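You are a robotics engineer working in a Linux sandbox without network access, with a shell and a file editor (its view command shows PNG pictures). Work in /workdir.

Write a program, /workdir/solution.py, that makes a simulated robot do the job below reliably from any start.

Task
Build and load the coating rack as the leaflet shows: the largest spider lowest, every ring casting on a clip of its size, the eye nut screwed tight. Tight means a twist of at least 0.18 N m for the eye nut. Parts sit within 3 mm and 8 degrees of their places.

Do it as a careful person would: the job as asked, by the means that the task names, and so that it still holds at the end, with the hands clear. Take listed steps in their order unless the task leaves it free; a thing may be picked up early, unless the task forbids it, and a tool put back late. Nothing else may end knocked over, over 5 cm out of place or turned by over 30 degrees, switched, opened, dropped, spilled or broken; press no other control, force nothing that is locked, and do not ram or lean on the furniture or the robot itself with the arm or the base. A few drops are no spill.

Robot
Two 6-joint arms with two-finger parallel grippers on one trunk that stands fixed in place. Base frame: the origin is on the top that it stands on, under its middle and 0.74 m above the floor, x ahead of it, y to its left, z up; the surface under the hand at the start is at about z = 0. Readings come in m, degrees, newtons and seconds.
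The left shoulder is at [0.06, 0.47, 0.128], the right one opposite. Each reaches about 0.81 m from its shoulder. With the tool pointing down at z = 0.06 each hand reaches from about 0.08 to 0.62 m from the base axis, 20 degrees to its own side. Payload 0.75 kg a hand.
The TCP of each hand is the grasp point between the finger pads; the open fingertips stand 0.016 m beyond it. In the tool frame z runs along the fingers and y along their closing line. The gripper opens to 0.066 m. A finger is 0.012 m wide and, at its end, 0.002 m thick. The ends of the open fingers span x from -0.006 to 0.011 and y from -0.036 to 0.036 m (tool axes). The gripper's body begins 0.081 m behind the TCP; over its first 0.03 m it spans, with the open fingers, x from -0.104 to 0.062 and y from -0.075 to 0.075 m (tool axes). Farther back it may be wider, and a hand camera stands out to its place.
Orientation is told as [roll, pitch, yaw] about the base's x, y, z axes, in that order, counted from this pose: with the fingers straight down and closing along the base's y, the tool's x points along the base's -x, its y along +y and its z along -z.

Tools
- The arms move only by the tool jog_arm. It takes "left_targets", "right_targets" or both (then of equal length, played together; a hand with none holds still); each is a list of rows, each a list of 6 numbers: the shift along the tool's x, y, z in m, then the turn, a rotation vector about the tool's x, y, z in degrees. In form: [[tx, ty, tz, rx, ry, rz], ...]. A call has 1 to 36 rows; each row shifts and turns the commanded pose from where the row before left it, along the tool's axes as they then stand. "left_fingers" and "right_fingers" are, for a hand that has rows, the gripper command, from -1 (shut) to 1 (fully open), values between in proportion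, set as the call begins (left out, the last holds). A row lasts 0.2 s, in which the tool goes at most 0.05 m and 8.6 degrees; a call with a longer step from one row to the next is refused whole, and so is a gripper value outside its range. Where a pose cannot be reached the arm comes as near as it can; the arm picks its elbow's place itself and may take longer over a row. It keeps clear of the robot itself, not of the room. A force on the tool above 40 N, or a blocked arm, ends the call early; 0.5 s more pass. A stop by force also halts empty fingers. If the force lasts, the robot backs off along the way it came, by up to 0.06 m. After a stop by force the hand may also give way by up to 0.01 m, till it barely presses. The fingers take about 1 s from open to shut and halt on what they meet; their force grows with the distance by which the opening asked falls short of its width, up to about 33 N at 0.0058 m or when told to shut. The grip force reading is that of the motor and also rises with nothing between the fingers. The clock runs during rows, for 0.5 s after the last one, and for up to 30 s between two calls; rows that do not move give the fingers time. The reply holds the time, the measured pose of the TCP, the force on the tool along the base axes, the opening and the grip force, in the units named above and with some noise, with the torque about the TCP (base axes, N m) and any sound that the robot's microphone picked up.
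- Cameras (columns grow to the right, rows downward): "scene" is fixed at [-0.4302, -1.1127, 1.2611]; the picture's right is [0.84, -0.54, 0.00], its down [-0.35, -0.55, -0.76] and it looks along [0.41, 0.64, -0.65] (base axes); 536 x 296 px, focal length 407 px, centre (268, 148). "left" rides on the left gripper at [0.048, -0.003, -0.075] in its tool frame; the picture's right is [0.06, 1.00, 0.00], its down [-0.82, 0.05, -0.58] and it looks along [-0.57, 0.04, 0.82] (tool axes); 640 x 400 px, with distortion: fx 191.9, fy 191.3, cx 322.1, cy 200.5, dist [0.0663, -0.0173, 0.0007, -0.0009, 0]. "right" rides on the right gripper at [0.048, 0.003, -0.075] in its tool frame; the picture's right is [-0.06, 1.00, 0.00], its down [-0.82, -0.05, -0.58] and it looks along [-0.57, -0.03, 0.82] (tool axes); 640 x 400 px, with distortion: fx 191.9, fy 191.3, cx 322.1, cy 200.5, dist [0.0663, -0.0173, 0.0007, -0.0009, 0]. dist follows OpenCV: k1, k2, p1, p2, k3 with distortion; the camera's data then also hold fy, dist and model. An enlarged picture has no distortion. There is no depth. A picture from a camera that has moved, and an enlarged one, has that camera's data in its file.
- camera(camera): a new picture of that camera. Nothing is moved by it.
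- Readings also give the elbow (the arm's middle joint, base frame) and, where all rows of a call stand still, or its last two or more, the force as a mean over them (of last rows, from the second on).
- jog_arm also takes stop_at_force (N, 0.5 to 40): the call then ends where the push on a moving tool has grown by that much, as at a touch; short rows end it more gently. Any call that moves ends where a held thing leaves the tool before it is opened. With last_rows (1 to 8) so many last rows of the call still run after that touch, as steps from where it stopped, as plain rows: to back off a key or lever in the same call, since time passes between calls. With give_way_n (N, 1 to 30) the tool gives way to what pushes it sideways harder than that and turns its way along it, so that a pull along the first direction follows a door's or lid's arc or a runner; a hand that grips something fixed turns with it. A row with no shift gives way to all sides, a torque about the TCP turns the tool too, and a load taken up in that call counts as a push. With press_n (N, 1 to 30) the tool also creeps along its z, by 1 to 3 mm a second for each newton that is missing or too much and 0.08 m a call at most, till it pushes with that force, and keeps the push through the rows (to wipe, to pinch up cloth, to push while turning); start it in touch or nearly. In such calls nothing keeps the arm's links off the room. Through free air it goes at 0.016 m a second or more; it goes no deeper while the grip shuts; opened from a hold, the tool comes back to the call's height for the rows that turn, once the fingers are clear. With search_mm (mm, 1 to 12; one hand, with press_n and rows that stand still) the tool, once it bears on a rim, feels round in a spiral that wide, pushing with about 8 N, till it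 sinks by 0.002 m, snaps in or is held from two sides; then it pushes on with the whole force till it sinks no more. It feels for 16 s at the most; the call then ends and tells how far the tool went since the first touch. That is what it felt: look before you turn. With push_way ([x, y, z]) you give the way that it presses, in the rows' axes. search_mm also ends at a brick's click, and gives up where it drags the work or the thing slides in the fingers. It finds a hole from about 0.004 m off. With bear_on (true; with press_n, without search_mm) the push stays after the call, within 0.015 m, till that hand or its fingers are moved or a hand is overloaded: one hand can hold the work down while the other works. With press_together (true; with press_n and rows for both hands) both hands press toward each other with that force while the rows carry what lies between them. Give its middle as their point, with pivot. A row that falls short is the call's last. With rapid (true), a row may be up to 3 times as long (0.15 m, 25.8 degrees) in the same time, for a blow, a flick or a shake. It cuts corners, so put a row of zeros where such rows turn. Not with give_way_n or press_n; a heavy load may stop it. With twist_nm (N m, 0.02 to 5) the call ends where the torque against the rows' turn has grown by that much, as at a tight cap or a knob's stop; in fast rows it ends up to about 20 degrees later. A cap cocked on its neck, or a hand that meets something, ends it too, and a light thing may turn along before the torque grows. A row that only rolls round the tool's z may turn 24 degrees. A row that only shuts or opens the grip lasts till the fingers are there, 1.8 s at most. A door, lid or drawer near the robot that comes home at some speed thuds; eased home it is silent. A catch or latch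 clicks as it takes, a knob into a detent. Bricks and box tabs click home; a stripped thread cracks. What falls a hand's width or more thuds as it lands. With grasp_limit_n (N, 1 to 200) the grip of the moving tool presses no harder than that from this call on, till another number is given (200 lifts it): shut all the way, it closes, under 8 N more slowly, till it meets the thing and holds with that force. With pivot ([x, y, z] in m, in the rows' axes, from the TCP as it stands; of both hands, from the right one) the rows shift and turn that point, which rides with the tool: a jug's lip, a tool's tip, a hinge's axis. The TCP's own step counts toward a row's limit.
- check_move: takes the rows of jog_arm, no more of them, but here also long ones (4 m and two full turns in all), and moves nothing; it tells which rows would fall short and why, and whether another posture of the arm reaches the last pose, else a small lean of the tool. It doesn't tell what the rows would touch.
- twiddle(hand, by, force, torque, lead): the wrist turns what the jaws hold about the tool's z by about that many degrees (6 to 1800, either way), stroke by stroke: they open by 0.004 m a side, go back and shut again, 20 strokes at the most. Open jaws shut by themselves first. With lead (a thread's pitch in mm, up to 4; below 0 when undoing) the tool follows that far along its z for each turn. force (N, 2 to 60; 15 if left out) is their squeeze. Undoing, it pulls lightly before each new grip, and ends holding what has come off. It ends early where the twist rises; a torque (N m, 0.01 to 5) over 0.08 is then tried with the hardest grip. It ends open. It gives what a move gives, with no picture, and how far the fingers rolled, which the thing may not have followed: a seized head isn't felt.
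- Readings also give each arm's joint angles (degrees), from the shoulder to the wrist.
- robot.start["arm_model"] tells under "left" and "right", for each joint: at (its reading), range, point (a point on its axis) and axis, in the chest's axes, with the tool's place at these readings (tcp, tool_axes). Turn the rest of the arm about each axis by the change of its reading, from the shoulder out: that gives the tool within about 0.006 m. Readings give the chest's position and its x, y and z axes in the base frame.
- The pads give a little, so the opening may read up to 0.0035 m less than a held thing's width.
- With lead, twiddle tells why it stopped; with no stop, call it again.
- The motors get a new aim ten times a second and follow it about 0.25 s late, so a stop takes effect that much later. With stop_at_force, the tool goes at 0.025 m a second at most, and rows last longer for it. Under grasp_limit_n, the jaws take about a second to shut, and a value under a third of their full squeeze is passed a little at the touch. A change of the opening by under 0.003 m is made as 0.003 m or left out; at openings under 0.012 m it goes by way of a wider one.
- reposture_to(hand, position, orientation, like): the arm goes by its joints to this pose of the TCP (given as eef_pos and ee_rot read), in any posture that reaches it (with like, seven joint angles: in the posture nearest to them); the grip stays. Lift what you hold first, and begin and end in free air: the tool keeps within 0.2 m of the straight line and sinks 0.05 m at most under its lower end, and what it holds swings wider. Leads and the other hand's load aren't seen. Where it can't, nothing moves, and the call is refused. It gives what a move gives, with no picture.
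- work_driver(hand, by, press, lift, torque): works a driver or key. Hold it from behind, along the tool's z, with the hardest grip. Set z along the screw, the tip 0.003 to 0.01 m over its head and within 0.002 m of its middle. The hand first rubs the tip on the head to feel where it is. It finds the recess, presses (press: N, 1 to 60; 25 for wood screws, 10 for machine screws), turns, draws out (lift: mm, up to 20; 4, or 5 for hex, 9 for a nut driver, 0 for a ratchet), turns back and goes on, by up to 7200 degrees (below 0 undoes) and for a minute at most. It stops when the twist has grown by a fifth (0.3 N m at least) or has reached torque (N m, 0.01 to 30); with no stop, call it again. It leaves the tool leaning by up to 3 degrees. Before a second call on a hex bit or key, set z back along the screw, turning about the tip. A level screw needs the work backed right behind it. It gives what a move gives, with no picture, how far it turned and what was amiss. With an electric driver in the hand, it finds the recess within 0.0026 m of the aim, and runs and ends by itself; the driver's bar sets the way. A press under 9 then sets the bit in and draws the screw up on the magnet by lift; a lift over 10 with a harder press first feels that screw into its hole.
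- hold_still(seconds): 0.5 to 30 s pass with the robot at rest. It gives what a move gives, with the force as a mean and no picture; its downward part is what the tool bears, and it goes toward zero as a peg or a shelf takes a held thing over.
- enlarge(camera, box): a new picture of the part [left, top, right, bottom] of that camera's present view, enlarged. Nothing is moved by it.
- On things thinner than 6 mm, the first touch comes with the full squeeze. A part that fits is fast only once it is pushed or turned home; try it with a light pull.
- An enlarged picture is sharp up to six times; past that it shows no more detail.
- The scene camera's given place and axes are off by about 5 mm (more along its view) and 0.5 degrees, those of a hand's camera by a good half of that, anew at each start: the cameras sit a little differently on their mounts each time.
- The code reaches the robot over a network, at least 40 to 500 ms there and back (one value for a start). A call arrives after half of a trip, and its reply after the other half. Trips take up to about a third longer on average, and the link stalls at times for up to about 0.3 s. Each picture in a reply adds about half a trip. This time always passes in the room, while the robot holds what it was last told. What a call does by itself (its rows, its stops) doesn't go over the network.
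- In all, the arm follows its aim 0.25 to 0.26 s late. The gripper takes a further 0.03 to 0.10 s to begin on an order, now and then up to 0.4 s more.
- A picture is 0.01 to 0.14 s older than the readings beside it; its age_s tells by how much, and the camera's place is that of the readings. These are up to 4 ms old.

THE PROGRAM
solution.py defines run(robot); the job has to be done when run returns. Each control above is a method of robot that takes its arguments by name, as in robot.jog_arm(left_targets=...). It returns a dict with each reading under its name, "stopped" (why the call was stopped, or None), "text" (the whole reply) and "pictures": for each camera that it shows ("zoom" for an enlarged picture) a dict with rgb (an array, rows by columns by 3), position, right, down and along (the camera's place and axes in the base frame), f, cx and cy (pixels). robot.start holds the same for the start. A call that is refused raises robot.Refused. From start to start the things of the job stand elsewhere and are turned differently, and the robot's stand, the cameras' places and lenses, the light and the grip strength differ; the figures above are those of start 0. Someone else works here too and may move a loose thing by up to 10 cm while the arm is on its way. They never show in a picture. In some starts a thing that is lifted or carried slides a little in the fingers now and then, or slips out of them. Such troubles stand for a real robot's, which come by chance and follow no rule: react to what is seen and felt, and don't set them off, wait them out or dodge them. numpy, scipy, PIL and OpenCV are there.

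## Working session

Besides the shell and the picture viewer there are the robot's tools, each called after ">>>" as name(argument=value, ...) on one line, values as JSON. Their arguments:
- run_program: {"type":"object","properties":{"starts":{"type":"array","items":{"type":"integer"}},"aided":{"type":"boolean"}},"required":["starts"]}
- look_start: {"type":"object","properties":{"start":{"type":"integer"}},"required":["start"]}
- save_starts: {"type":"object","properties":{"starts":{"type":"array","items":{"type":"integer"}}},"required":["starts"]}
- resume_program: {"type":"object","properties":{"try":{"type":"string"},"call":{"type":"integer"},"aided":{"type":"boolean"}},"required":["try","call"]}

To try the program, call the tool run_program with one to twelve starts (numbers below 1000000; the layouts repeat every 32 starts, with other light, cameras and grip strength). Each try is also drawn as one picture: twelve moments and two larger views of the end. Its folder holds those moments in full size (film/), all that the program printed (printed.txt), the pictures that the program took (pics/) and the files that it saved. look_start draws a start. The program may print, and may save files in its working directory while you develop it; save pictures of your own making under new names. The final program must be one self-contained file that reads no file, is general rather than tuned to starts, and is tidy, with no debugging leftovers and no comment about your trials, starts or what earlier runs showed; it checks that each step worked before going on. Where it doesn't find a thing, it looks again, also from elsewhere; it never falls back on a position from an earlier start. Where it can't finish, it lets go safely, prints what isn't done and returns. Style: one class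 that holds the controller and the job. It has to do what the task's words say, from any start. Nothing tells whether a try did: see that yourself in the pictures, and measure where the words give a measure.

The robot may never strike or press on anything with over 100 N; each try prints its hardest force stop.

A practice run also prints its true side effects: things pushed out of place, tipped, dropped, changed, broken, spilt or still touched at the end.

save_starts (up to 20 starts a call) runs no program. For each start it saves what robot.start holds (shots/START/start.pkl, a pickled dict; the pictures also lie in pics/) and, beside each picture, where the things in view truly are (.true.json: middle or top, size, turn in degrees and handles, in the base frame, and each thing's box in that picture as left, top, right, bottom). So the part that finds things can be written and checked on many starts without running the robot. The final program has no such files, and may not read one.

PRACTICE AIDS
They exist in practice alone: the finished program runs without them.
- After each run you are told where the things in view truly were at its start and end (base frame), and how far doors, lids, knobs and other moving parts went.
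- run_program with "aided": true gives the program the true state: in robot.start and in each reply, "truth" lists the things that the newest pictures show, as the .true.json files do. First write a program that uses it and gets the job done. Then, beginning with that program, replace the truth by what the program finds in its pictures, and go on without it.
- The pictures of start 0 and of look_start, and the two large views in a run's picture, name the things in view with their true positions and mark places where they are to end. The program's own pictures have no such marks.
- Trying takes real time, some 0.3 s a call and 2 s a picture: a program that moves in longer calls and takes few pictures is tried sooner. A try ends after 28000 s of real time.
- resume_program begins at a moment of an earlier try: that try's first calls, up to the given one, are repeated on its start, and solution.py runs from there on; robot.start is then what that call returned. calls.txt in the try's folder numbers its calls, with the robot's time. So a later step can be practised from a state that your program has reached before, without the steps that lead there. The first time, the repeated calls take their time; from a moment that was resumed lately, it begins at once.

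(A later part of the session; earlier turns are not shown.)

```bash
cd /workdir; cat src/e_seeing.py
```

```text
    # ------------------------------------------------------------ seeing

    def camera(self, picture):
        return self.tool(picture['hand'], picture['q']) @ self.mount(picture['hand'])

    def photograph(self, hand, points=None, margin=0.0):
        """A picture by the hand's camera, enlarged on these points if there are any."""
        if points is None:
            picture = self.robot.camera(camera=hand)['pictures'][hand]
        else:
            seen = carried(inv(self.tool(hand) @ self.mount(hand)), points)
            uv = np.clip(project(self.lens[hand], seen), 0, (640, 400))
            border = 3 + margin * self.lens[hand]['f'] / max(np.median(seen[:, 2]), .05)
            half = np.clip(np.max((np.ptp(uv, axis=0) / 2 + border) / (1.6, 1)), 34, 200) * np.array([1.6, 1])
            middle = np.clip((uv.min(0) + uv.max(0)) / 2, half, (640, 400) - half)
            box = np.r_[middle - half, middle + half].round().astype(int).tolist()
            picture = self.robot.enlarge(camera=hand, box=box)['pictures']['zoom']
        q = solve_joints(hand, self.told_camera(picture) @ inv(self.told_mount[hand]))
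        return dict(picture, hand=hand, q=q, image=channels(picture['rgb']),
                    opening=self.opening(hand))

    def close_up(self, hand, thing, margin):
        return self.photograph(hand, carried(self.pose_of(thing), thing.shape.edges[:, :3]), margin)

    def pose_of(self, thing):
        for hand in HANDS:
            if self.held[hand] is thing:
                return self.tool(hand) @ thing.grip
        return thing.pose

    def visible_edges(self, picture, thing, pose):
        hand, camera = picture['hand'], self.camera(picture)
        outline = edge_pixels(picture, inv(camera) @ pose, thing.shape.edges)
        points = carried(pose, outline.points)
        others = [moved_balls(other.shape.balls, self.pose_of(other)) for other in self.things
                  if other is not thing and other.kind not in ('tray', 'leaflet')
                  and not (thing.kind == 'post' and other.kind == 'stand')]
        own = moved_balls(thing.shape.balls, pose) * (1, 1, 1, .85)
        in_tool = carried(self.mount(hand) @ inv(camera), points)
        hidden = (behind_balls(points, camera[:3, 3], np.vstack([own] + others))
                  | behind_fingers(in_tool, self.mount(hand)[:3, 3], picture['opening']))
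        return thing.shape.edges[in_frame(picture, outline.uv) & ~hidden]

    def measure(self, picture, thing, spread, radius=0.0, yaws=(0.0,), pose=None):
        """Fits a thing's outline near its expected pose; the fit's share says how well it holds."""
        camera, shape = self.camera(picture), thing.shape
        pose = self.pose_of(thing) if pose is None else pose
        if thing.kind in NUTS:
            picture = shrunk(picture, min(1.0, norm(camera[:3, 3] - pose[:3, 3]) / picture['f'] / NUT_PIXEL))
        if thing.kind in RINGS + ('spacer',) and thing is self.held[picture['hand']]:
            picture = paled(picture)
        edges = self.visible_edges(picture, thing, pose)
        if len(edges) > 5 and (radius or len(yaws) > 1):
            centre = carried(pose, shape.height / 2 * Z)
            pose = best_on_grid(picture, camera, edges, pose, centre, radius, yaws, shape.step)
            edges = self.visible_edges(picture, thing, pose)
        if len(edges) < max(6, .2 * len(shape.edges)):
            return SimpleNamespace(pose=pose, share=0.0, count=0)
        to_room = np.kron(np.eye(2), pose[:3, :3]) / spread[:, None]
        fit = fit_outline(picture, inv(camera) @ pose, edges, to_room.T @ to_room,
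                          1.3 * shape.step, (1.1 if thing.kind in NUTS else .6) * MM)
        fit.pose = camera @ fit.seen
        return fit

    @staticmethod
    def yaws_for(shape, span=np.pi):
        if not shape.symmetry:
            return (0.0,)
        span = min(span, np.pi / shape.symmetry)
        return np.linspace(-span, span, 2 * int(span * shape.radius / shape.step / 1.6) + 3)

    def on_tray(self, points, margin=0.0):
        inside = np.zeros(points.shape[:-1], bool)
        for tray in self.all_of('tray'):
            inside |= np.all(np.abs(carried(inv(tray.pose), points)[..., :2]) < TRAY_HALF + margin, axis=-1)
        return inside

    def blobs(self, picture, shape, floor):
        """Places at the floor's height where a patch of the shape's colour and size stands out."""
        radius, height = shape.blob
        cell, hand, camera = max(2 * MM, radius / 8), picture['hand'], self.camera(picture)
        middle = self.stand.pose[1, 3] if self.stand else 0
        x, y = np.meshgrid(np.arange(.0, .73, cell), np.arange(-.7, .7, cell) + middle)
        grid = np.dstack([x, y, np.full_like(x, floor + height)])
        seen = carried(inv(camera), grid)
        uv = project(picture, seen)
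        clear = in_frame(picture, uv) & ~behind_fingers(
            carried(self.mount(hand), seen), self.mount(hand)[:3, 3], picture['opening'])
        clear &= (self.on_tray(grid) == (floor > 0)) & (norm(seen, axis=2) < CLEAR_SIGHT)
        colour = grey_closing(pixels_at(picture['image'], uv) @ shape.colour, int(1.3 * radius / cell))
        means = []
        for sigma in np.array([.6, 1.3]) * radius / cell:
            weight = cv2.GaussianBlur(clear * 1.0, (0, 0), sigma)
            means.append(cv2.GaussianBlur(colour * clear, (0, 0), sigma) / (weight + 1e-6))
        contrast = (means[0] - means[1]) * clear
        peaks = (contrast == maximum_filter(contrast, int(2.5 * radius / cell))) & (contrast > 2.5)
        return grid[peaks][np.argsort(-contrast[peaks])]

    def explained(self, picture, place, kinds):
        """Whether a known thing lies at this place or hides it. A ring that is looked for by its
        size may lie on a loose ring of another size, and a spider on the stand's base."""
        under = set(RINGS) - set(kinds) if kinds[0] in RINGS else ('stand',) if kinds == SPIDERS else ()
        skipped = self.loose(under) + self.all_of('tray')
        balls = self.obstacles(*skipped)
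        middles = [self.middle(thing) for thing in self.all_but(*skipped) if thing.shape.grasps]
        return (behind_balls(place[None], self.camera(picture)[:3, 3], balls * (1, 1, 1, 1.3))[0]
                or np.min(norm(balls[:, :3] - place, axis=1) - balls[:, 3]) < 4 * MM
                or any(norm(middle - place) < .015 for middle in middles))

    @staticmethod
    def new_thing(kind, pose):
        return SimpleNamespace(kind=kind, shape=SHAPES[kind], pose=pose, grip=None, fitted=False)

    def middle(self, thing):
        return carried(self.pose_of(thing), thing.shape.height / 2 * Z)

    def placed(self, picture, kind, place, height, pose):
        """A thing, turned like this pose, whose middle is at this height on the sight line to a place."""
        sight, shape = place - self.camera(picture)[:3, 3], SHAPES[kind]
        middle = place + sight * (height - place[2]) / sight[2]
        return self.new_thing(kind, shift(*middle - carried(pose, shape.height / 2 * Z)) @ pose)

    def likeness(self, picture, thing, *search):
        """Fits a supposed thing to the picture, and tells how well that went."""
        fit = self.measure(picture, thing, *search)
        thing.pose = fit.pose
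        return fit.share * min(1, fit.count / len(thing.shape.edges) / .55)

    def identify(self, picture, kinds, place, floor, spread):
        """Which of these kinds best explains what the picture shows at a place."""
        candidates = []
        for kind in kinds:
            shape = SHAPES[kind]
            thing = self.placed(picture, kind, place, floor + carried(shape.rest, shape.height / 2 * Z)[2], shape.rest)
            candidates.append((self.likeness(picture, thing, spread, 5.5 * shape.step, self.yaws_for(shape)), thing))
        return max(candidates, key=lambda candidate: candidate[0])

    def identify_fallen(self, picture, kinds, ring):
        """The same for a ring that may lie between the tray's ribs, on another ring, or leaning."""
        place, candidates = self.middle(ring), []
        floor = TRAY_FLOOR * self.on_tray(place, 2 * MM)
        for kind, way_round, (height, axis, lean) in itertools.product(kinds, (0, np.pi), FALLEN):
            pose = turn(Z, yaw_of(ring.pose) + way_round) @ turn(axis, lean)
            thing = self.placed(picture, kind, place, floor + height, pose)
            share = self.likeness(picture, thing, LEANING if lean else LOOSELY, .008, self.yaws_for(thing.shape, .2))
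            if not lean or thing.pose[2, 2] < np.cos(11 * DEG):
                candidates.append((share - .07 * bool(lean), thing))
        return max(candidates, key=lambda candidate: candidate[0])

    def all_of(self, *kinds):
        return [thing for thing in self.things if thing.kind in kinds]

    def all_but(self, *things):
        return [thing for thing in self.things if not any(thing is other for other in things)]

    def overlook(self, hand, place):
        """Goes to where the camera sees this part of the table from high above."""
        self.park(OTHER[hand])
        out = np.array([np.clip(place[0] - .05, .2, .34), min(place[1], .45)]) - SHOULDER[hand][:2]
        eye = SHOULDER[hand][:2] + unit(out) * np.clip(norm(out), .22, .38)
        self.travel(hand, facing(np.r_[eye, .40], np.r_[place, 0], 0))
        if not self.held[hand] and self.opening(hand) < FULL_OPENING - 2 * MM:
            self.set_fingers(hand, FULL_OPENING)

    def scan(self, hand, wanted, spread):
        """Adds what the camera now shows of the wanted things: {kinds that look alike: number}.
        Rings wait for the tray, which tells how high they lie; fallen ones are tried last."""
        picture, doubtful = self.photograph(hand), []

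        def accept(kinds, share, thing):
            if share > .74 and not self.explained(picture, self.middle(thing), kinds):
                self.things.append(thing)
                return True
            return False

        for kinds, number in wanted.items():
            for floor in (RING_ON_TRAY, 0) * len(self.all_of('tray')) if kinds[0] in RINGS else (0,):
                places, misses = self.blobs(picture, SHAPES[kinds[len(kinds) // 2]], floor), 0
                for place in places:
                    if len(self.all_of(*kinds)) >= number or misses > 5:
                        break
                    if self.explained(picture, place, kinds):
                        continue
                    share, thing = self.identify(picture, kinds, place, floor, spread)
                    if share > .55:
                        close = self.close_up(hand, thing, .015)
                        share, thing = self.identify(close, kinds, self.middle(thing), floor, spread)
                        if kinds[0] in RINGS and .4 < share <= .74:
                            doubtful.append((kinds, close, thing))
                    misses += not accept(kinds, share, thing)
        for kinds, close, ring in doubtful:
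            missing = [kind for kind in kinds if len(self.all_of(kind)) < 4]
            if missing:
                accept(kinds, *self.identify_fallen(close, missing, ring))

    def search(self, hands, wanted, first=(), spread=LOOSELY):
        """Looks over the table, from more and more places, until all wanted things are known."""
        views = [(self.nearer_hand(place), place) for place in first]
        for hand, place in views + [(hand, place) for hand in hands for place in SEARCH_PLACES[hand]]:
            wanted = {kinds: n for kinds, n in wanted.items() if len(self.all_of(*kinds)) < n}
            if not wanted:
                return
            self.overlook(hand, place + self.random.normal(0, .015, 2))
            self.scan(hand, wanted, spread)
        for kinds, number in wanted.items():
            if len(self.all_of(*kinds)) < number:
                raise RuntimeError(f'could not find every {" or ".join(kinds)}')

    def find_leaflet(self, hand):
        """The leaflet's board stands behind the work, where the gripper's body could meet it."""
        behind = self.stand.pose[:2, 3] + (.2, 0)
        for side in (0, .12, -.12):
            self.overlook(hand, behind + (0, side))
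            leaflet = self.new_thing('leaflet', flat(*behind))
            fit = self.measure(self.photograph(hand), leaflet, LOOSELY, .3, np.linspace(-.4, .4, 17))
            if fit.share > .7 and fit.count > .55 * len(leaflet.shape.edges):
                leaflet.pose = fit.pose
                self.things.append(leaflet)
                return
        raise RuntimeError('could not find the leaflet')

    def find_post_turn(self, hand):
        """Turns the stand's frame to the flats of its square post, as several close looks show them."""
        flange, turns = carried(self.stand.pose, FLANGE_TOP * Z), []

        def awkwardness(pose):
            sight = carried(pose, MOUNT[hand][:3, 3]) - flange
            return norm(sight) + .4 * abs(np.arcsin(unit(sight)[2]) - 58 * DEG)

        for pose in sorted(self.viewpoints(hand, self.stand, 80), key=awkwardness)[:10]:
            self.travel(hand, pose)
            post = self.new_thing('post', self.stand.pose)
            fit = self.measure(self.close_up(hand, post, .006), post, ON_POST, .004, self.yaws_for(post.shape))
            if fit.share > .7 and fit.count > .5 * len(post.shape.edges):
                turns.append(np.exp(4j * yaw_of(fit.pose)))
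                agreeing = [other for other in turns if abs(other - turns[-1]) < 4 * 3 * DEG]
                if len(agreeing) == 3:
                    self.stand.pose = flat(*flange[:2], np.angle(sum(agreeing)) / 4)
                    return
        raise RuntimeError('could not see how the post is turned')

    # ------------------------------------------------------------ calibration

    def sighting_model(self, hand, q, pose):
        """How the errors (18), the thing's place (3) and a look's noise show in its seen pose."""
        tool = np.eye(4) if q is None else self.tool(hand, q)
        camera, back = tool @ self.mount(hand), np.kron(np.eye(2), pose[:3, :3].T)
        axes, lever = camera[:3, :3].T, pose[:3, 3] - camera[:3, 3]
        seat = -back @ np.vstack([np.hstack([axes, 0 * axes]), np.hstack([np.cross(axes, lever), axes])]).T
        joints, sag, noise = np.zeros((6, 6)), np.zeros((6, 6)), np.diag(FINGER_NOISE)
        if q is not None:
            joints = -back @ jacobian(hand, q + self.joint_errors(hand, q), pose[:3, 3])
            sag, noise = joints * gravity_levers(hand, q), seat * LOOK_NOISE
        return inv(camera) @ pose, np.hstack([joints, sag, seat]), back[:, (0, 1, 5)], noise @ noise.T

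    def solve_errors(self):
        """Least squares over all sightings, for both arms' errors and the fixtures' places.
        Returns the information matrix."""
        fixtures = [thing for thing in self.things if thing.kind in ('stand', 'tray')]
        for thing in fixtures:
            thing.pose = flat(*thing.pose[:2, 3], yaw_of(thing.pose))
        spread = np.r_[ERROR_SPREAD, ERROR_SPREAD, np.ones(3 * len(fixtures))]
        for softness in (1e4, 1e3, 100, 30):
            information = np.diag(spread ** -2)
            pull = -information[:, :36] @ np.concatenate([self.errors[hand] for hand in HANDS])
            for hand, q, thing, fit in self.sightings:
                seen, errors, place, noise = self.sighting_model(hand, q, thing.pose if thing else np.eye(4))
                rows = np.zeros((6, len(spread)))
                rows[:, 18 * HANDS.index(hand):][:, :18] = errors
                if thing:
                    rows[:, 36 + 3 * [t is thing for t in fixtures].index(True):][:, :3] = place
                blur = inv(np.eye(6) + fit.information @ noise)
                miss = to_twist(inv(fit.seen) @ seen)
                weight = 1 / (1 + miss @ blur @ fit.information @ miss / softness)
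                information += weight * rows.T @ blur @ fit.information @ rows
                pull += weight * rows.T @ blur @ (fit.pull - fit.information @ miss)
            step = np.linalg.solve(information, pull)
            for k, hand in enumerate(HANDS):
                self.errors[hand] += step[18 * k:18 * k + 18]
            for thing, (x, y, yaw) in zip(fixtures, step[36:].reshape(-1, 3)):
                thing.pose = shift(x, y) @ thing.pose @ turn(Z, yaw)
        return information

    def sight_fingers(self, hand):
        """The fingers' edges against the far wall show how the camera sits on the gripper."""
        self.travel(hand, flat(.45, .94 * SHOULDER[hand][1], z=.37) @ turn(Y, -55 * DEG) @ DOWN)
        for opening in (.025, FULL_OPENING):
            self.set_fingers(hand, opening)
            edges = finger_edges(self.opening(hand))
            picture = self.photograph(hand, carried(self.tool(hand), edges[:, :3]), .008)
            seen = inv(self.mount(hand))
            edges = edges[in_frame(picture, edge_pixels(picture, seen, edges).uv)]
            fit = fit_outline(picture, seen, edges, np.diag(np.repeat([.006, .02], 3) ** -2), .007)
            if fit.share > .75:
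                self.sightings.append((hand, None, None, fit))
                self.solve_errors()

    def sight_fixture(self, hand, thing, rough=False):
        picture = self.close_up(hand, thing, .06 if rough else .02)
        fit = self.measure(picture, thing, ROUGHLY, .06 if rough else .018, self.yaws_for(thing.shape, .1))
        if fit.share > .65 and fit.count > .35 * len(thing.shape.edges):
            self.sightings.append((hand, picture['q'], thing, fit))
            return True
        return False

    def viewpoints(self, hand, thing, number):
        """Random safe poses from which the hand's camera sees a fixture."""
        balls, poses = self.obstacles(), []
        for _ in range(40 * number):
            eye = self.random.uniform((.1, -.3, .2), (.4, .3, .42)) + thing.pose[1, 3] * Y
            target = thing.pose[:3, 3] + self.random.normal(0, .025, 3) + .03 * Z
            pose = facing(eye, target, self.random.uniform(-np.pi, np.pi))
            if (reach_left(hand, pose) > .015 and pose[2, 2] < -.7 and .1 < pose[0, 3] < .4
                    and pose[1, 3] * SENSE[hand] < .1 and abs(pose[1, 3]) < .55
                    and room_around(hand, pose, FULL_OPENING, balls) > .04):
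                poses.append(pose)
            if len(poses) == number:
                break
        return poses

    def calibrate(self, hand, fixtures, looks):
        """Looks at the fixtures from the poses that tell most about the arm's errors."""
        self.park(OTHER[hand])
        views = [(thing, pose) for thing in fixtures for pose in self.viewpoints(hand, thing, 60)]
        own, done = slice(18 * HANDS.index(hand), 18 * HANDS.index(hand) + 18), 0
        for _ in range(2 * looks):
            unsure = inv(self.solve_errors())[own, own]
            if done == looks:
                return

            def gain(view):
                q = solve_joints(hand, view[1])
                _, errors, _, noise = self.sighting_model(hand, q, view[0].pose)
                noise = noise + np.diag(np.array([.0002, .0002, .0005, .002, .002, 1]) ** 2)
                told = np.linalg.slogdet(np.eye(6) + inv(noise) @ errors @ unsure @ errors.T)[1]
                way = np.abs(q - self.joints(hand)).max()
                return told - way * (6 if done < 2 else .3)

            thing, pose = views.pop(int(np.argmax([gain(view) for view in views])))
            self.travel(hand, pose)
            done += self.sight_fixture(hand, thing, rough=done < 3)
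        raise RuntimeError(f'could not calibrate the {hand} arm')

    def nearer_hand(self, place=None):
        """The hand on the side of this place, or of the rack."""
        return 'left' if (self.stand.pose[:2, 3] if place is None else place)[1] > 0 else 'right'

    @staticmethod
    def persist(step, *arguments, **options):
        """Does a step, up to three times if it fails."""
        for _ in range(2):
            try:
                return step(*arguments, **options)
            except RuntimeError as trouble:
                print(f'Trying again: {trouble}.')
        return step(*arguments, **options)

    def survey(self):
        """Calibrates both arms and finds everything that the job needs."""
        for hand in HANDS:
            self.persist(self.travel, hand, shift(z=max(0, .26 - self.tool(hand)[2, 3])) @ self.tool(hand))
            self.persist(self.park, hand)
        for hand, kind in (('right', 'stand'), ('left', 'tray')):
            self.persist(self.sight_fingers, hand)
            self.persist(self.search, [hand], {(kind,): 1}, spread=ROUGHLY)
            self.stand = self.things[0]
            self.sight_fixture(hand, self.things[-1], rough=True)
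            self.persist(self.calibrate, hand, self.all_of('stand', 'tray'), 9)
        self.persist(self.search, HANDS, {RINGS: 12}, [self.things[-1].pose[:2, 3]])
        self.persist(self.find_leaflet, self.nearer_hand())
        self.persist(self.find_post_turn, self.nearer_hand())
        self.persist(self.search, HANDS[::-1], LAID_OUT)
```

```bash
cd /workdir; cat src/f_plan.py src/h_nut.py src/i_job.py src/z_end.py
```

```text
    # ------------------------------------------------------------ planning

    @staticmethod
    def tool_on(pose, grasp):
        """The tool's pose for a grasp; on a floor it is raised as far as the fingertips need."""
        tool = pose @ grasp.pose
        if pose[2, 3] > TRAY_FLOOR + 4 * MM:
            return tool
        return shift(z=max(0, pose[2, 3] + .7 * MM - carried(tool, FINGERTIP_CORNERS)[:, 2].min())) @ tool

    def strain(self, hand, pose, height, opening, balls):
        """How awkward it is to come down on this pose from a height above it; inf if it can't be done.
        A tilt that brings the camera low counts too, for it spoils the view."""
        poses = (pose, shift(z=height) @ pose)
        reach = min(reach_left(hand, pose) for pose in poses)
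        if reach < 4 * MM:
            return np.inf
        room = min(room_around(hand, pose, opening, balls) for pose in poses)
        if room < 3 * MM:
            return np.inf
        camera_low = max(0, -np.arcsin(pose[2, 0]) - 5 * DEG)
        return 2 * np.exp(-reach / .025) + 6 * np.exp(-room / .007) + (camera_low / (19 * DEG)) ** 2

    def ways_to(self, thing, goals, grasps, balls):
        """The ways in which a hand can have the thing at one of the goals, the easiest first.
        grasps: {(hand, index): cost so far}."""
        ways = []
        for (hand, index), cost in grasps.items():
            grasp = thing.shape.grasps[index]
            for goal in goals:
                pose = self.tool_on(goal.pose, grasp)
                strain = self.strain(hand, pose, goal.height, grasp.opening, balls)
                if strain < np.inf:
                    ways.append(SimpleNamespace(cost=cost + goal.cost + strain, thing=thing, hand=hand,
                                                index=index, grasp=grasp, goal=goal))
        return sorted(ways, key=lambda way: way.cost)

    @staticmethod
    def goal(pose, height=HOVER, cost=0.0, seat=None):
        """Where a thing is let go, from how high it comes down, and its seat in the rack, if any."""
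        return SimpleNamespace(pose=pose, height=height, cost=cost, seat=seat)

    def all_grasps(self, thing):
        """Each hand's grasps with their costs; one is dearer if a grasp like it has just failed."""
        def dislike(hand, grasp):
            return sum(1.5 * np.exp(-norm(way.grasp.pose - grasp.pose) ** 2 / .3) for way in self.failed_ways
                       if way.hand == hand and way.thing.kind == thing.kind)

        return {(hand, k): grasp.cost + dislike(hand, grasp)
                for hand in HANDS for k, grasp in enumerate(thing.shape.grasps)}

    @staticmethod
    def cheapest(ways, number):
        grasps = {}
        for way in ways:
            if sum(hand == way.hand for hand, _ in grasps) < number:
                grasps.setdefault((way.hand, way.index), way.cost)
        return grasps

    def free_spots(self, shape, balls, number):
        """Random places on the bare table, away from the rack, where such a thing could be set down."""
        spots = []
        for _ in range(30 * number):
            pose = flat(*self.random.uniform((.16, -.5, -np.pi), (.41, .5, np.pi))) @ shape.rest
            load = moved_balls(shape.balls, pose)
            if (apart(pose, self.stand.pose) > .14 + shape.radius / 2
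                    and all(apart(pose, shift(*base)) > .12 + shape.radius for base in SHOULDER.values())
                    and np.min(cdist(load[:, :3], balls[:, :3]) - balls[:, 3] - load[:, 3:]) > .025):
                spots.append(self.goal(pose))
            if len(spots) == number:
                break
        return spots

    def on_the_way(self, thing, seats, balls, number):
        """Free spots as goals, each with the cost of going on from there to one of the seats."""
        puts = self.cheapest(self.ways_to(thing, seats, self.all_grasps(thing), balls), 10)
        spots = self.free_spots(thing.shape, balls, number)
        for spot in spots:
            onward = self.ways_to(thing, [spot], puts, balls)
            spot.cost = RELAY_COST + (onward[0].cost if onward else 30 + 10 * abs(spot.pose[1, 3]))
        return spots

    def covered(self, ring):
        """Whether another loose ring lies over this one."""
        own = moved_balls(ring.shape.balls, ring.pose)
        for other in self.loose(RINGS):
            balls = moved_balls(other.shape.balls, other.pose)
            under, over = np.nonzero(cdist(own[:, :2], balls[:, :2]) < own[0, 3] + balls[0, 3] - 2 * MM)
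            if other is not ring and np.sum(balls[over, 2] - own[under, 2]) > 0:
                return True
        return False

    def ways_to_pick(self, thing, balls):
        if thing.kind in RINGS and self.covered(thing):
            return []
        return self.ways_to(thing, [self.goal(thing.pose)], self.all_grasps(thing), balls)

    def plan(self, things, seats):
        """The easiest move of one of these things to a seat, or else to a spot on the way there, if any."""
        things = [thing for thing in things if thing.kind not in STOOD_UP] or things[:1]
        if things[0].kind in STOOD_UP:
            upright, balls = self.new_thing(STOOD_UP[things[0].kind], None), self.obstacles(things[0])
            seats = [self.goal(spot.pose @ NEARLY_UPRIGHT, cost=spot.cost)
                     for spot in self.on_the_way(upright, seats, balls, 150)]
        direct, picks = [], []
        for thing in things:
            balls = self.obstacles(thing)
            own = self.ways_to_pick(thing, balls)
            picks, direct = picks + own, direct + self.ways_to(thing, seats, self.cheapest(own, 100), balls)
        best = min(direct, key=lambda way: way.cost, default=None)
        if picks and (best is None or best.cost > RELAY_COST + min(seat.cost for seat in seats) + 1):
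            thing = min(picks, key=lambda way: way.cost).thing
            balls, own = self.obstacles(thing), [way for way in picks if way.thing is thing]
            spots = self.on_the_way(thing, seats, balls, 150)
            best = min(direct + self.ways_to(thing, spots, self.cheapest(own, 10), balls),
                       key=lambda way: way.cost, default=None)
        return best

    def obstacles_later(self, thing):
        return np.vstack([self.obstacles(thing), moved_balls(RACK_ROOM, self.stand.pose)])

    def way_aside(self, things):
        """A move of the first of these things that a hand can take to a free spot, if any."""
        for thing in things:
            picks, later = self.ways_to_pick(thing, self.obstacles(thing)), self.obstacles_later(thing)
            spots = self.on_the_way(thing, self.post_seats(thing.kind, POST_TOP), later, 150) if picks else []
            for way in self.ways_to(thing, spots, self.cheapest(picks, 10), later):
                return way
        return None

    def next_move(self, kinds, seats):
        """First out of the way goes what the growing rack would hem in, then comes a thing of these
        kinds (one that is perched high before the others), and failing that a neighbour that blocks it."""
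        def gap(other):
            return min(apart(other.pose, thing.pose) for thing in things) - other.shape.radius

        things, others = self.loose(kinds), self.loose(set(PARTS) - set(kinds))
        perched = [thing for thing in things if thing.pose[2, 3] > RING_ON_TRAY + 3 * MM]
        hemmed_in = [other for other in others if apart(other.pose, self.stand.pose) < .22 and not self.ways_to(
            other, [self.goal(other.pose)], self.all_grasps(other), self.obstacles_later(other))]
        return (self.way_aside(hemmed_in) or perched and self.plan(perched, seats) or self.plan(things, seats)
                or self.way_aside(sorted((other for other in others if gap(other) < .05), key=gap)))

    def post_seats(self, kind, height):
        """Where a part may be let go on the post: at its seat, or a short slide above it."""
        turns = np.arange(12) * 30 * DEG
        if kind in SPIDERS:
            turns = (np.arange(4) * 90 + SIZES[kind.split()[0]][2]) * DEG
        slides = [slide for slide in (.001, .012, .025, .04) if height + slide < POST_TOP - .005] or [.001]
        seats = [self.stand.pose @ flat(0, 0, yaw, height) for yaw in turns]
        return [self.goal(shift(z=slide) @ seat, ENTRY - height - slide, 20 * slide, seat)
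                for seat in seats for slide in slides]

    @staticmethod
    def clip_seat(spider, arm, pose=None):
        """The place of the ring on this arm, with the spider at its own or at the given pose."""
        reach = SIZES[spider.kind.split()[0]][1] * MM
        return (spider.pose if pose is None else pose) @ turn(Z, arm * np.pi / 2) @ shift(reach, 0, RING_ON_ARM)

    # ------------------------------------------------------------ screwing

    @staticmethod
    def wrist_angle(hand, pose):
        """The last joint's angle, counted clockwise as seen from above."""
        return SENSE[hand] * solve_joints(hand, pose)[5]

    def over_eye(self, hand, nut, angle):
        """The tool's pose on the nut's axis, with the wrist at this angle."""
        pose = shift(*nut.pose[:3, 3]) @ ON_EYE
        return pose @ turn(Z, angle - self.wrist_angle(hand, pose))

    def roll(self, hand, angle):
        """Turns the wrist alone, and follows the thread. Returns the twist that is then felt."""
        angles = np.linspace(0, angle, int(angle / (7 * DEG)) + 2)[1:]
        poses = [self.aim[hand] @ flat(0, 0, part, PITCH * part / (2 * np.pi)) for part in angles]
        self.drive(hand, [solve_joints(hand, pose) for pose in poses], rest=2)
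        return self.reply[hand + '_torque'][2]

    def stroke(self, hand, running, step):
        """One clockwise stroke, in small steps once the nut resists; True if it is tight then.
        running: the twists felt so far while it ran freely."""
        felt = [0.0, 0.0]
        while np.mean(felt[-2:]) < TIGHT:
            left = WRIST_RANGE - self.wrist_angle(hand, self.reading(hand))
            if left < 3 * DEG or len(felt) > 60:
                return False
            twist = self.roll(hand, min(left, 2 * DEG if max(felt[-2:]) > .35 * TIGHT else step))
            felt.append(twist - np.median(running or [twist]))
            if felt[-1] < .35 * TIGHT:
                running.append(twist)
        return True

    def grip_eye(self, hand, nut, angle):
        """Rolls the open hand back to this wrist angle, grips the eye by its flats and bears down on it.
        The rack is measured before and after that half turn, so that the camera's errors cancel."""
        before = self.track_rack(hand)
        for part in np.linspace(self.wrist_angle(hand, self.tool(hand)), angle, 3):
            self.glide(hand, self.over_eye(hand, nut, part), pace=1)
        after = self.track_rack(hand)
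        if apart(before, after) < .008:
            self.move_rack(self.rack_mark(), shift(*(before - after)[:3, 3] / 2) @ after)
        goal = self.over_eye(hand, nut, angle)
        self.settle(hand, goal, .7 * MM, 5)
        self.set_fingers(hand, 0)
        if self.opening(hand) < 2.5 * MM:
            self.forget(nut)
            raise RuntimeError('the eye nut is not on its stud')
        self.glide(hand, shift(z=-5 * MM) @ goal)

    def grip_angle(self, hand, nut):
        """The wrist's angle at which the fingers meet the eye's flats with the longest way to turn."""
        return (self.wrist_angle(hand, nut.pose @ ON_EYE) + WRIST_RANGE) % np.pi - WRIST_RANGE

    def screw_down(self, hand, nut):
        """Runs the nut down in half turns until it is tight."""
        self.park(OTHER[hand])
        self.set_fingers(hand, FULL_OPENING)
        self.travel(hand, self.over_eye(hand, nut, min(self.grip_angle(hand, nut) + np.pi, WRIST_RANGE)))
        running = []
        for _ in range(16):
            angle, way_left = self.grip_angle(hand, nut), nut.pose[2, 3] - self.stack_height()
            try:
                self.grip_eye(hand, nut, angle)
                tight = self.stroke(hand, running, (20 if way_left > 1.6 * PITCH else 8) * DEG)
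                turned = self.wrist_angle(hand, self.tool(hand)) - angle
            finally:
                self.set_fingers(hand, FULL_OPENING)
            nut.pose = nut.pose @ flat(0, 0, -turned, -min(way_left, PITCH * turned / (2 * np.pi)))
            if tight and nut.pose[2, 3] > (THREAD_START + self.stack_height()) / 2:
                raise RuntimeError('the eye nut jams before it is down')
            if tight:
                return
        raise RuntimeError('the eye nut does not get tight')

    # ------------------------------------------------------------ the job

    def loose(self, kinds):
        return [thing for thing in self.all_of(*kinds) if not thing.fitted]

    def install(self, kinds, seats, fit_in):
        """Brings one loose thing of these kinds to one of the seats(), and returns it."""
        self.failed_ways = []
        for _ in range(14):
            self.take_stock(kinds)
            way = self.next_move(kinds, seats())
            if way is None:
                print(f'Looking again: no hand can bring the {kinds[0]} from where it was seen.')
                self.forget(self.loose(kinds)[0])
                continue
            try:
                self.pick(way.hand, way.thing, way.grasp)
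                if way.goal.seat is None:
                    self.set_down(way.hand, way.goal.pose)
                    continue
                fit_in(way.hand, way.goal)
                way.thing.fitted = True
                return way.thing
            except RuntimeError as trouble:
                print(f'Trying again: {trouble}.')
                self.failed_ways.append(way)
                self.persist(self.put_away, way.hand)
        raise RuntimeError(f'the {kinds[0]} would not go to its place')

    def stack_height(self):
        return FLANGE_TOP + sum(thing.shape.height for thing in self.things
                                if thing.fitted and thing.kind not in RINGS + NUTS)

    def stack(self, *kinds):
        return self.install(kinds, lambda: self.post_seats(kinds[0], self.stack_height()), self.put_on_post)

    def load(self, spider, arm):
        def seats():
            seat = self.clip_seat(spider, arm)
            return [self.goal(seat, OVER_CLIP, seat=seat)]

        self.install((spider.kind.replace('spider', 'ring'),), seats,
                     lambda hand, _: self.put_on_clip(hand, spider, arm))

    def fasten(self):
        if not any(nut.fitted for nut in self.all_of('nut')):
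            self.install(NUTS, lambda: self.post_seats('nut', THREAD_START), self.put_on_stud)
        self.screw_down(self.nearer_hand(), self.all_of('nut')[0])
        self.nut_tight = True

    def build(self):
        self.survey()
        for size in SIZES:
            self.stack(*SPACERS)
            spider = self.stack(size + ' spider')
            for arm in range(4):
                self.load(spider, arm)
        self.stack('collar')
        self.persist(self.fasten)

    def not_done(self):
        parts = {'spacer': 3, 'collar': 1, **dict.fromkeys(SPIDERS, 1), **dict.fromkeys(RINGS, 4)}
        missing = {kind: number - sum(thing.fitted for thing in self.all_of(kind)) for kind, number in parts.items()}
        return ([f'{number} x {kind} not fitted' for kind, number in missing.items() if number]
                + ['eye nut not tight'] * (not self.nut_tight))

    def run(self):
        try:
            self.build()
        except (RuntimeError, self.robot.Refused) as trouble:
            print(f'Stopping: {trouble}.')
        for hand in HANDS:
            try:
                if self.held[hand]:
                    self.put_away(hand)
                self.set_fingers(hand, FULL_OPENING)
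                self.park(hand)
            except (RuntimeError, self.robot.Refused) as trouble:
                print(f'Could not clear the {hand} hand: {trouble}.')
        left = self.not_done()
        print('Not done: ' + ', '.join(left) + '.' if left else 'The rack is built and loaded, its eye nut tight.')


def run(robot):
    RackBuilder(robot).run()
```

```bash
cd /workdir; cat src/g_hands.py; cat dev/drop3.py dev/full.py dev/wrap.py
```

```text
    # ------------------------------------------------------------ keeping track of things

    def sight(self, hand, thing, spread, radius=.006, span=.12, picture=None, share=.62):
        """The thing's pose, measured anew near the expected one; None if it isn't there."""
        picture = picture or self.close_up(hand, thing, radius + 3 * MM)
        fit = self.measure(picture, thing, spread, radius, self.yaws_for(thing.shape, span))
        return fit.pose if fit.share > share and fit.count >= 12 else None

    def sight_among(self, hand, thing, poses, otherwise=None):
        """The thing's pose, near whichever of these poses the picture bears out best, if any."""
        picture = self.photograph(hand, np.vstack([carried(pose, thing.shape.edges[:, :3]) for pose in poses]), .005)
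        fits = [self.measure(picture, thing, 2 * IN_FINGERS, .003, pose=pose) for pose in poses]
        best = max(fits, key=lambda fit: fit.share * min(1, fit.count / len(thing.shape.edges) / .4))
        return best.pose if best.share > .72 and best.count >= 12 else otherwise

    def best_views(self, hand, thing):
        """Poses from which the hand's camera sees much of a thing on the rack from nearby."""
        def worth(pose):
            view = dict(self.lens[hand], hand=hand, q=self.joints_for(hand, pose), opening=self.opening(hand))
            share = len(self.visible_edges(view, thing, thing.pose)) / len(thing.shape.edges)
            return share - 2 * norm(self.camera(view)[:3, 3] - thing.pose[:3, 3])

        return sorted(self.viewpoints(hand, thing, 60), key=worth, reverse=True)[:3]

    def forget(self, thing):
        """Has the thing looked for anew; with a ring, also the tray and the other loose rings."""
        trays, rings = (self.all_of('tray'), self.loose(RINGS)) if thing.kind in RINGS else ([], [])
        self.things = self.all_but(thing, *trays, *rings)
        self.last_seen = [lost.pose[:2, 3] for lost in trays + [thing]]

    def take_stock(self, kinds):
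        """Looks for what has been lost from sight. As one part may hide another, only the lack of a
        thing of these kinds holds up the work."""
        if not self.last_seen and self.loose(kinds):
            return
        first, self.last_seen = self.last_seen, []
        hand = self.nearer_hand(*first[-1:])
        for wanted in (STOCK, STOCK | RINGS_BY_SIZE, STOCK | RINGS_BY_SIZE):
            try:
                self.search((hand, OTHER[hand]), wanted, first)
            except RuntimeError as trouble:
                print(f'While looking: {trouble}.')
            if self.loose(kinds):
                return
        raise RuntimeError(f'no further {kinds[0]} is to be found')

    def locate(self, hand, thing):
        """Measures a loose thing from close by. If it lies elsewhere, the move needs a new plan."""
        ring, spread = thing.kind in RINGS, ON_TABLE if thing.kind in NUTS else RESTING
        picture = self.close_up(hand, thing, .009)
        pose = self.sight(hand, thing, spread, picture=picture, share=.85 if ring else .62)
        if pose is None:
            pose = self.sight(hand, thing, spread, .03, .3, share=.85 if ring else .75)
        if pose is None and ring:
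            share, fallen = self.identify_fallen(picture, (thing.kind,), thing)
            pose = fallen.pose if share > .66 else None
        if pose is None:
            self.forget(thing)
            raise RuntimeError(f'the {thing.kind} is not where it was')
        before, thing.pose = thing.pose, pose
        if apart(before, pose) > .015:
            raise RuntimeError(f'the {thing.kind} lies a little off')

    def rack_mark(self):
        """What shows the rack's place best from above: its top spider, or else its stand."""
        spiders = [thing for thing in self.all_of(*SPIDERS) if thing.fitted]
        return max(spiders, key=lambda spider: spider.pose[2, 3], default=self.stand)

    def move_rack(self, mark, seen):
        """Shifts the whole rack to where its mark is seen."""
        place = carried(seen, (STUD_TOP if mark is self.stand else .01) * Z)
        yaw = yaw_of(seen @ inv(mark.pose)) * (mark is not self.stand)
        yaw -= np.clip(yaw, -SPIDER_PLAY, SPIDER_PLAY)
        move = flat(*place[:2], yaw) @ shift(*-self.stand.pose[:2, 3])
        for thing in self.things:
            if thing.fitted or thing is self.stand:
                thing.pose = move @ thing.pose

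    def find_rack(self, hand):
        """Looks for the rack from high above, and brings the hand back to its place over it."""
        mark, over = self.rack_mark(), inv(self.stand.pose) @ self.tool(hand)
        for side in (0, .1, -.1):
            self.overlook(hand, self.stand.pose[:2, 3] + (0, side))
            seen = self.sight(hand, mark, LOOSELY, .12, np.pi, share=.52)
            if seen is not None:
                self.move_rack(mark, self.sight_among(hand, mark, [seen], seen))
                self.travel(hand, self.stand.pose @ over)
                return
        raise RuntimeError('could not find the rack')

    def track_rack(self, hand, points=None):
        """Measures the rack's mark, or its part round these points, as this hand sees it now."""
        mark = self.rack_mark()
        for last in (False, True):
            view = mark.shape.edges[:, :3] if points is None else points
            picture = self.photograph(hand, carried(mark.pose, view), .008 if points is None else .02)
            seen = self.sight(hand, mark, ON_POST, .003, .06, picture)
            if seen is not None:
                self.move_rack(mark, seen)
                return seen
            if not last:
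                self.find_rack(hand)
        return mark.pose

    def confirm(self, hand, thing, seen, others):
        """Makes sure that a thing which was let go sits on its seat, if need be from better places.
        If not, it counts as loose again, at whichever of the other poses it is seen."""
        if self.sits_at(seen, thing.pose):
            return
        astray = None
        for pose in self.best_views(hand, thing):
            self.travel(hand, pose)
            seen = self.sight_among(hand, thing, others)
            if self.sits_at(seen, thing.pose):
                return
            astray = seen if astray is None else astray
        if astray is None:
            self.forget(thing)
            raise RuntimeError(f'the {thing.kind} is not in its place')
        thing.pose = astray
        raise RuntimeError(f'the {thing.kind} does not sit right')

    @staticmethod
    def sits_at(seen, seat):
        """Whether a measured pose is the seat's, as far as the camera can tell."""
        if seen is None:
            return False
        off = inv(seat) @ seen
        return norm(off[:2, 3]) < 4 * MM and abs(off[2, 3]) < 5 * MM and off[2, 2] > np.cos(10 * DEG)

    # ------------------------------------------------------------ picking and placing

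    def pick(self, hand, thing, grasp):
        self.park(OTHER[hand])
        self.set_fingers(hand, grasp.opening)
        self.travel(hand, shift(z=HOVER) @ self.tool_on(thing.pose, grasp))
        for height in (.012, 0):
            self.locate(hand, thing)
            goal = shift(z=height) @ self.tool_on(thing.pose, grasp)
            if room_around(hand, shift(z=-height) @ goal, self.opening(hand), self.obstacles(thing)) < -2 * MM:
                raise RuntimeError(f'the {thing.kind} needs another grasp')
            self.glide(hand, goal)
            self.settle(hand, goal, 1.5 * MM if height else .6 * MM)
            if self.bearing(hand) and self.tool(hand)[2, 3] > goal[2, 3] + 3 * MM:
                raise RuntimeError(f'the fingers do not get down round the {thing.kind}')
        if thing.kind == 'lying nut':
            # Its eye is safe in the pads only if the fingertips touch the table.
            self.glide(hand, shift(z=-2.5 * MM) @ goal)
        self.set_fingers(hand, 0)
        centred = shift(y=(inv(goal) @ self.tool(hand))[1, 3]) @ inv(self.tool(hand)) @ thing.pose
        self.held[hand], thing.grip, thing.grasp = thing, centred, grasp
        self.rise(hand, HOVER)
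        self.check_grip(hand)

    def check_held(self, hand):
        if self.opening(hand) < self.held[hand].grasp.width / 2:
            raise RuntimeError(f'the {self.held[hand].kind} is not in the fingers')

    def check_grip(self, hand):
        """Measures how the held thing lies in the fingers now, unless they hide it or it mirrors them."""
        self.check_held(hand)
        thing = self.held[hand]
        if thing.kind in NUTS + ('lying spacer',):
            return
        pose = self.sight(hand, thing, IN_FINGERS, .004)
        if pose is None:
            slips = [shift(*PAD + slide * Z) @ turn(Y, swing * DEG) @ shift(*-PAD)
                     for slide in (-.003, 0, .003, .006) for swing in range(-30, 31, 10)]
            pose = self.sight_among(hand, thing, [self.tool(hand) @ slip @ thing.grip for slip in slips])
        if pose is None:
            raise RuntimeError(f'the {thing.kind} has shifted in the fingers')
        thing.grip = inv(self.tool(hand)) @ pose

    def carry(self, hand, pose):
        self.travel(hand, pose @ inv(self.held[hand].grip))
        self.check_grip(hand)

    def bring(self, hand, pose, within=None):
        """Takes the held thing straight to this pose; False if something holds it up."""
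        thing = self.held[hand]
        goal = pose @ inv(thing.grip)
        if self.glide(hand, goal) and within:
            self.settle(hand, goal, within)
        self.check_held(hand)
        short = self.pose_of(thing)[2, 3] - pose[2, 3]
        return short + self.reply[hand + '_wrist_force'][2] * .25 * MM < 5 * MM

    def release(self, hand, pose, height):
        """Lets go of the thing, which comes to rest at this pose, and lifts the hand off it."""
        thing = self.held[hand]
        thing.pose, self.held[hand] = pose, None
        self.set_fingers(hand, thing.grasp.opening)
        self.rise(hand, height)

    def set_down(self, hand, spot):
        thing = self.held[hand]
        self.carry(hand, shift(z=HOVER) @ spot)
        tips = carried(spot @ inv(thing.grip), FINGERTIP_CORNERS)[:, 2].min()
        low = shift(z=max(.5 * MM, MM - tips)) @ spot
        self.bring(hand, shift(z=7 * MM) @ low, 1.5 * MM)
        self.bring(hand, low)
        if thing.kind in STOOD_UP and spot[2, 2] > .5:
            thing.kind, spot = STOOD_UP[thing.kind], spot @ inv(NEARLY_UPRIGHT)
            thing.shape = SHAPES[thing.kind]
        self.release(hand, spot, HOVER)

    def lower_on_post(self, hand, goal):
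        """Takes the held thing over the stud and down to the goal. Returns its seat."""
        thing, height = self.held[hand], goal.pose[2, 3]
        self.carry(hand, shift(z=goal.height) @ goal.pose)
        before = self.stand.pose
        self.track_rack(hand)
        move = self.stand.pose @ inv(before)
        self.bring(hand, shift(z=STUD_TOP + .004 - height) @ move @ goal.pose, .5 * MM)
        levels = np.r_[STUD_TOP - .006, STUD_TOP - .016, np.arange(POST_TOP - .005, 0, -.018)]
        for level in np.r_[levels[levels > height + .004], height]:
            pose = shift(z=level - height) @ move @ goal.pose
            if not any(self.bring(hand, pose @ wiggle) for wiggle in WIGGLES):
                raise RuntimeError(f'the {thing.kind} does not go down the post')
        return move @ goal.seat

    def put_on_post(self, hand, goal):
        thing = self.held[hand]
        self.release(hand, self.lower_on_post(hand, goal), goal.height)
        stuck = [shift(z=height) @ thing.pose for height in np.arange(0, POST_TOP + .005 - thing.pose[2, 3], .004)]
        self.confirm(hand, thing, self.sight(hand, thing, ON_POST, 0), stuck)

    def put_on_stud(self, hand, goal):
        """Lets the nut sink onto the start of its thread; screwing shows whether it did."""
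        self.release(hand, self.lower_on_post(hand, goal), SHAPES['nut'].height)

    def put_on_clip(self, hand, spider, arm):
        ring = self.held[hand]
        self.carry(hand, shift(z=OVER_CLIP) @ self.clip_seat(spider, arm))
        ends = carried(turn(Z, arm * np.pi / 2), np.outer((0, spider.shape.radius), X))
        seat = self.clip_seat(spider, arm, self.track_rack(hand, ends))
        self.bring(hand, shift(z=.016) @ seat, .8 * MM)
        if not self.bring(hand, shift(z=1.5 * MM) @ seat, .8 * MM):
            raise RuntimeError(f'the {ring.kind} does not go over its clip')
        self.release(hand, seat, OVER_CLIP)
        perched = [seat @ shift(z=height) @ turn(axis, tilt * DEG) for height in (0, .005, .01, .014)
                   for axis in (X, Y) for tilt in (-30, -15, 0, 15, 30)]
        self.confirm(hand, ring, self.sight(hand, ring, ON_POST), perched)

    def put_away(self, hand):
        """Frees the hand: lifts it off the rack and sets what it still holds on a bare spot."""
        tool = self.tool(hand)
        self.rise(hand, max(.02, ENTRY + .03 - tool[2, 3]) if apart(tool, self.stand.pose) < .05 else .03)
        thing = self.held[hand]
        if thing is None:
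            return
        if self.opening(hand) < 2 * MM:
            self.release(hand, self.pose_of(thing), HOVER)
            self.forget(thing)
            return
        balls = self.obstacles()
        spot = min((spot.pose for spot in self.free_spots(thing.shape, balls, 150)), key=lambda spot:
                   self.strain(hand, spot @ inv(thing.grip), HOVER, thing.grasp.opening, balls))
        self.travel(hand, shift(z=1.5 * HOVER) @ spot @ inv(thing.grip))
        self.glide(hand, shift(z=3 * MM) @ spot @ inv(thing.grip), stop_at_force=10)
        self.release(hand, spot, HOVER)
def experiment(b):
    rng=np.random.default_rng(int(abs(b.robot.start['left_eef_pos'][0])*1e4)); done=set(); arm=[False]
    class R(Dev):
        def load(s,*a): pass
        def take_stock(s,kinds):
            if s.robot.n>1300: raise RuntimeError('too long')
            super().take_stock(kinds)
        def carry(s,hand,pose):
            n=sum(t.fitted for t in s.things)
            arm[0]=n not in done
            super().carry(hand,pose)
        def follow(s,hand,path,**k):
            if arm[0] and s.held[hand]:
                arm[0]=False; done.add(sum(t.fitted for t in s.things))
                path=list(path); m=max(1,int(rng.uniform(.1,.9)*len(path)))
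                super().follow(hand,path[:m],rest=0); s.set_fingers(hand,.06); s.set_fingers(hand,0)
                print('[%d DROP %s]'%(s.robot.n,(s.tool(hand)[:3,3]*1e3).round()),end=' ')
                s.note('drop',thing=s.held[hand].kind)
                return False
            return super().follow(hand,path,**k)
    b.__class__=R
    b.run()
def experiment(b): b.run()


# ---- development wrapper
import pickle, time, traceback, base64, zlib
np.set_printoptions(precision=1,suppress=True,linewidth=170)
class Spy:
    def __init__(s,robot): s.r=robot; s.log=[]; s.n=0; s.start=robot.start; s.Refused=robot.Refused; s.truth=robot.start.get('truth')
    def __getattr__(s,name):
        f=getattr(s.r,name)
        def g(**kw):
            s.n+=1; r=f(**kw); s.truth=r.get('truth') or s.truth
            if name not in ('camera','enlarge'):
                s.log.append(dict(kind='call',n=s.n,name=name,kw=kw,r={k:v for k,v in r.items() if k not in('pictures','truth')}))
                if 'out of reach' in r['text']: print('  #',s.n,[l[50:160] for l in r['text'].split('\n') if 'out of reach' in l])
                if r.get('stopped') or 'icrophone' in r['text'] or 'sound' in r['text']: print('  #',s.n,name,'STOPPED' if r.get('stopped') else '',r.get('stopped'),[l for l in r['text'].split('\n') if 'sound' in l or 'icrophone' in l])
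            return r
        return g
def tw(T): return to_twist(T)*[1e3,1e3,1e3,57.3,57.3,57.3]
class Dev(RackBuilder):
    def photograph(s,hand,*a,**k):
        p=super().photograph(hand,*a,**k); p['n']=s.robot.n
        s.robot.log.append(dict(kind='pic',n=p['n'],pic={k:v for k,v in p.items() if k not in('image','rgb')},jpg=cv2.imencode('.jpg',p['rgb'],[1,97,cv2.IMWRITE_JPEG_SAMPLING_FACTOR,cv2.IMWRITE_JPEG_SAMPLING_FACTOR_444])[1],cam=s.camera(p),truth=s.robot.truth)); return p
    def measure(s,picture,thing,*a,**k):
        before=s.pose_of(thing); f=super().measure(picture,thing,*a,**k)
        s.robot.log.append(dict(kind='fit',n=picture['n'],what=thing.kind,before=before,pose=f.pose,share=f.share,count=f.count,uv=(f.outline.uv*(max(1,picture["f"]*NUT_PIXEL/norm(s.camera(picture)[:3,3]-f.pose[:3,3])) if thing.kind in NUTS else 1)).astype("f2") if f.count else None,good=f.good if f.count else None))
        return f
    def settle(s,hand,goal,*a,**k):
        n=s.robot.n; ok=super().settle(hand,goal,*a,**k)
        s.robot.log.append(dict(kind='settle',n=s.robot.n,calls=s.robot.n-n,ok=ok,err=tw(inv(goal)@s.tool(hand)))); return ok
    def plan(s,*a,**k):
        w=super().plan(*a,**k)
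        if w is None: return w
        P=w.goal.pose@w.grasp.pose
        s.note('plan',thing=w.thing.kind,hand=w.hand,cost=w.cost,tilt=np.arccos(min(1,-P[2,2]))/DEG,at=w.thing.pose,goal=w.goal)
        print('%s%s '%(''.join(x[0] for x in w.thing.kind.split()).upper(),('' if w.goal.seat is not None else '>')+('e' if 'ring' in w.thing.kind and 42<=w.index<60 else 'w' if 'ring' in w.thing.kind and w.index>=60 else '')),end='')
        return w
    def way_aside(s,things):
        w=super().way_aside(things)
        if w: s.note('plan',thing=w.thing.kind,hand=w.hand,cost=w.cost,tilt=0,at=w.thing.pose,goal=w.goal); print('%d aside:%s '%(s.robot.n,w.thing.kind),end='')
        return w
    def note(s,what,**k): s.robot.log.append(dict(kind='note',n=s.robot.n,what=what,**k))
    def confirm(s,hand,thing,seen,others):
        s.note('confirm',thing=thing.kind,off=None if seen is None else tw(inv(thing.pose)@seen))
        if seen is None: print(' [%d unseen %s]'%(s.robot.n,thing.kind))
        super().confirm(hand,thing,seen,others)
    def check_grip(s,hand):
        t=s.held[hand]; g=t.grip; super().check_grip(hand); d=tw(t.grip@inv(g)); s.note('grip',thing=t.kind,off=d)
        if norm(d[:3])>5 or norm(d[3:])>9: print(' [%d grip %s]'%(s.robot.n,d))
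    def move_rack(s,mark,seen):
        a=s.stand.pose; super().move_rack(mark,seen); d=tw(inv(a)@s.stand.pose); s.note('rack',off=d)
        if norm(d[:3])>5 or abs(d[5])>3: print(' [%d rack %s]'%(s.robot.n,d))
    def identify_fallen(s,p,*a):
        r=super().identify_fallen(p,*a); t=r[1]
        s.note('fallen',thing=t.kind,share=r[0],pose=t.pose)
        return r
    def find_rack(s,hand): print(' [%d find rack]'%s.robot.n); super().find_rack(hand)
    def put_away(s,hand): print(' [%d put away]'%s.robot.n); super().put_away(hand)
    tq=[]
    def stroke(s,hand,running,step):
        s.tq=[]; r=super().stroke(hand,running,step); s.note('stroke',tq=s.tq)
        print('|',end='')
        if r or max(s.tq,default=0)>.15: print(' '.join('%.0f'%(x*100) for x in s.tq[-8:]),'base %.2f'%np.median(running))
        return r
    def roll(s,*a): r=super().roll(*a); s.tq.append(r); return r
    def survey(s): super().survey(); s.snap('found')
    def install(s,kinds,*a):
        s.snap('%d'%sum(t.fitted for t in s.things)); return super().install(kinds,*a)
    def snap(s,name):
        d={k:v for k,v in s.__dict__.items() if k not in('robot','reply','lens')}
        d['reply']={k:v for k,v in s.reply.items() if k not in('pictures','truth')}
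        d['lens']={h:dict(p,rgb=None) for h,p in s.lens.items()}
        for _,_,_,f in s.sightings: f.outline=f.good=None
        sh=[t.shape for t in s.things]
        for t in s.things: t.shape=None
        s.robot.log.append(dict(kind='snap',n=s.robot.n,name=name,data=zlib.compress(pickle.dumps(d))))
        for t,x in zip(s.things,sh): t.shape=x
    def restore(s,data):
        s.__dict__.update(pickle.loads(zlib.decompress(base64.b64decode(data))))
        for t in s.things: t.shape=SHAPES[t.kind]
        for p in s.lens.values(): p['rgb']=np.zeros((400,640,3),'u1')
        s.__dict__.setdefault('nut_tight',False); s.__dict__.setdefault('failed_ways',[]); s.last_seen=list(np.reshape(s.last_seen,(-1,2)))
        if not hasattr(s,'reply'): s.reply=s.robot.r.start if 'left_eef_pos' in s.robot.r.start else s.robot.hold_still(seconds=.5)
    def show(s):
        for h in HANDS: e=s.errors[h]; print(h,'off',e[:6]/DEG,'sag',e[6:12],'mount',e[12:]*[1e3,1e3,1e3,57,57,57])
        print('; '.join('%s %s %.0f'%(t.kind,(s.middle(t)*1e3).round().astype(int),yaw_of(t.pose)/DEG) for t in s.things if 'ring' not in t.kind), ''.join(t.kind[0] for t in s.things if 'ring' in t.kind))
def run(robot):
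    t=time.process_time()
    if 'STATE' in globals():
        b=Dev.__new__(Dev); b.robot=Spy(robot); b.robot.n=STATE_N; b.restore(STATE)
    else: b=Dev(Spy(robot))
    try: experiment(b)
    except Exception: traceback.print_exc(file=__import__('sys').stdout)
    print('cpu',round(time.process_time()-t),'calls',b.robot.n)
    pickle.dump(b.robot.log,open('log.pkl','wb'))
```

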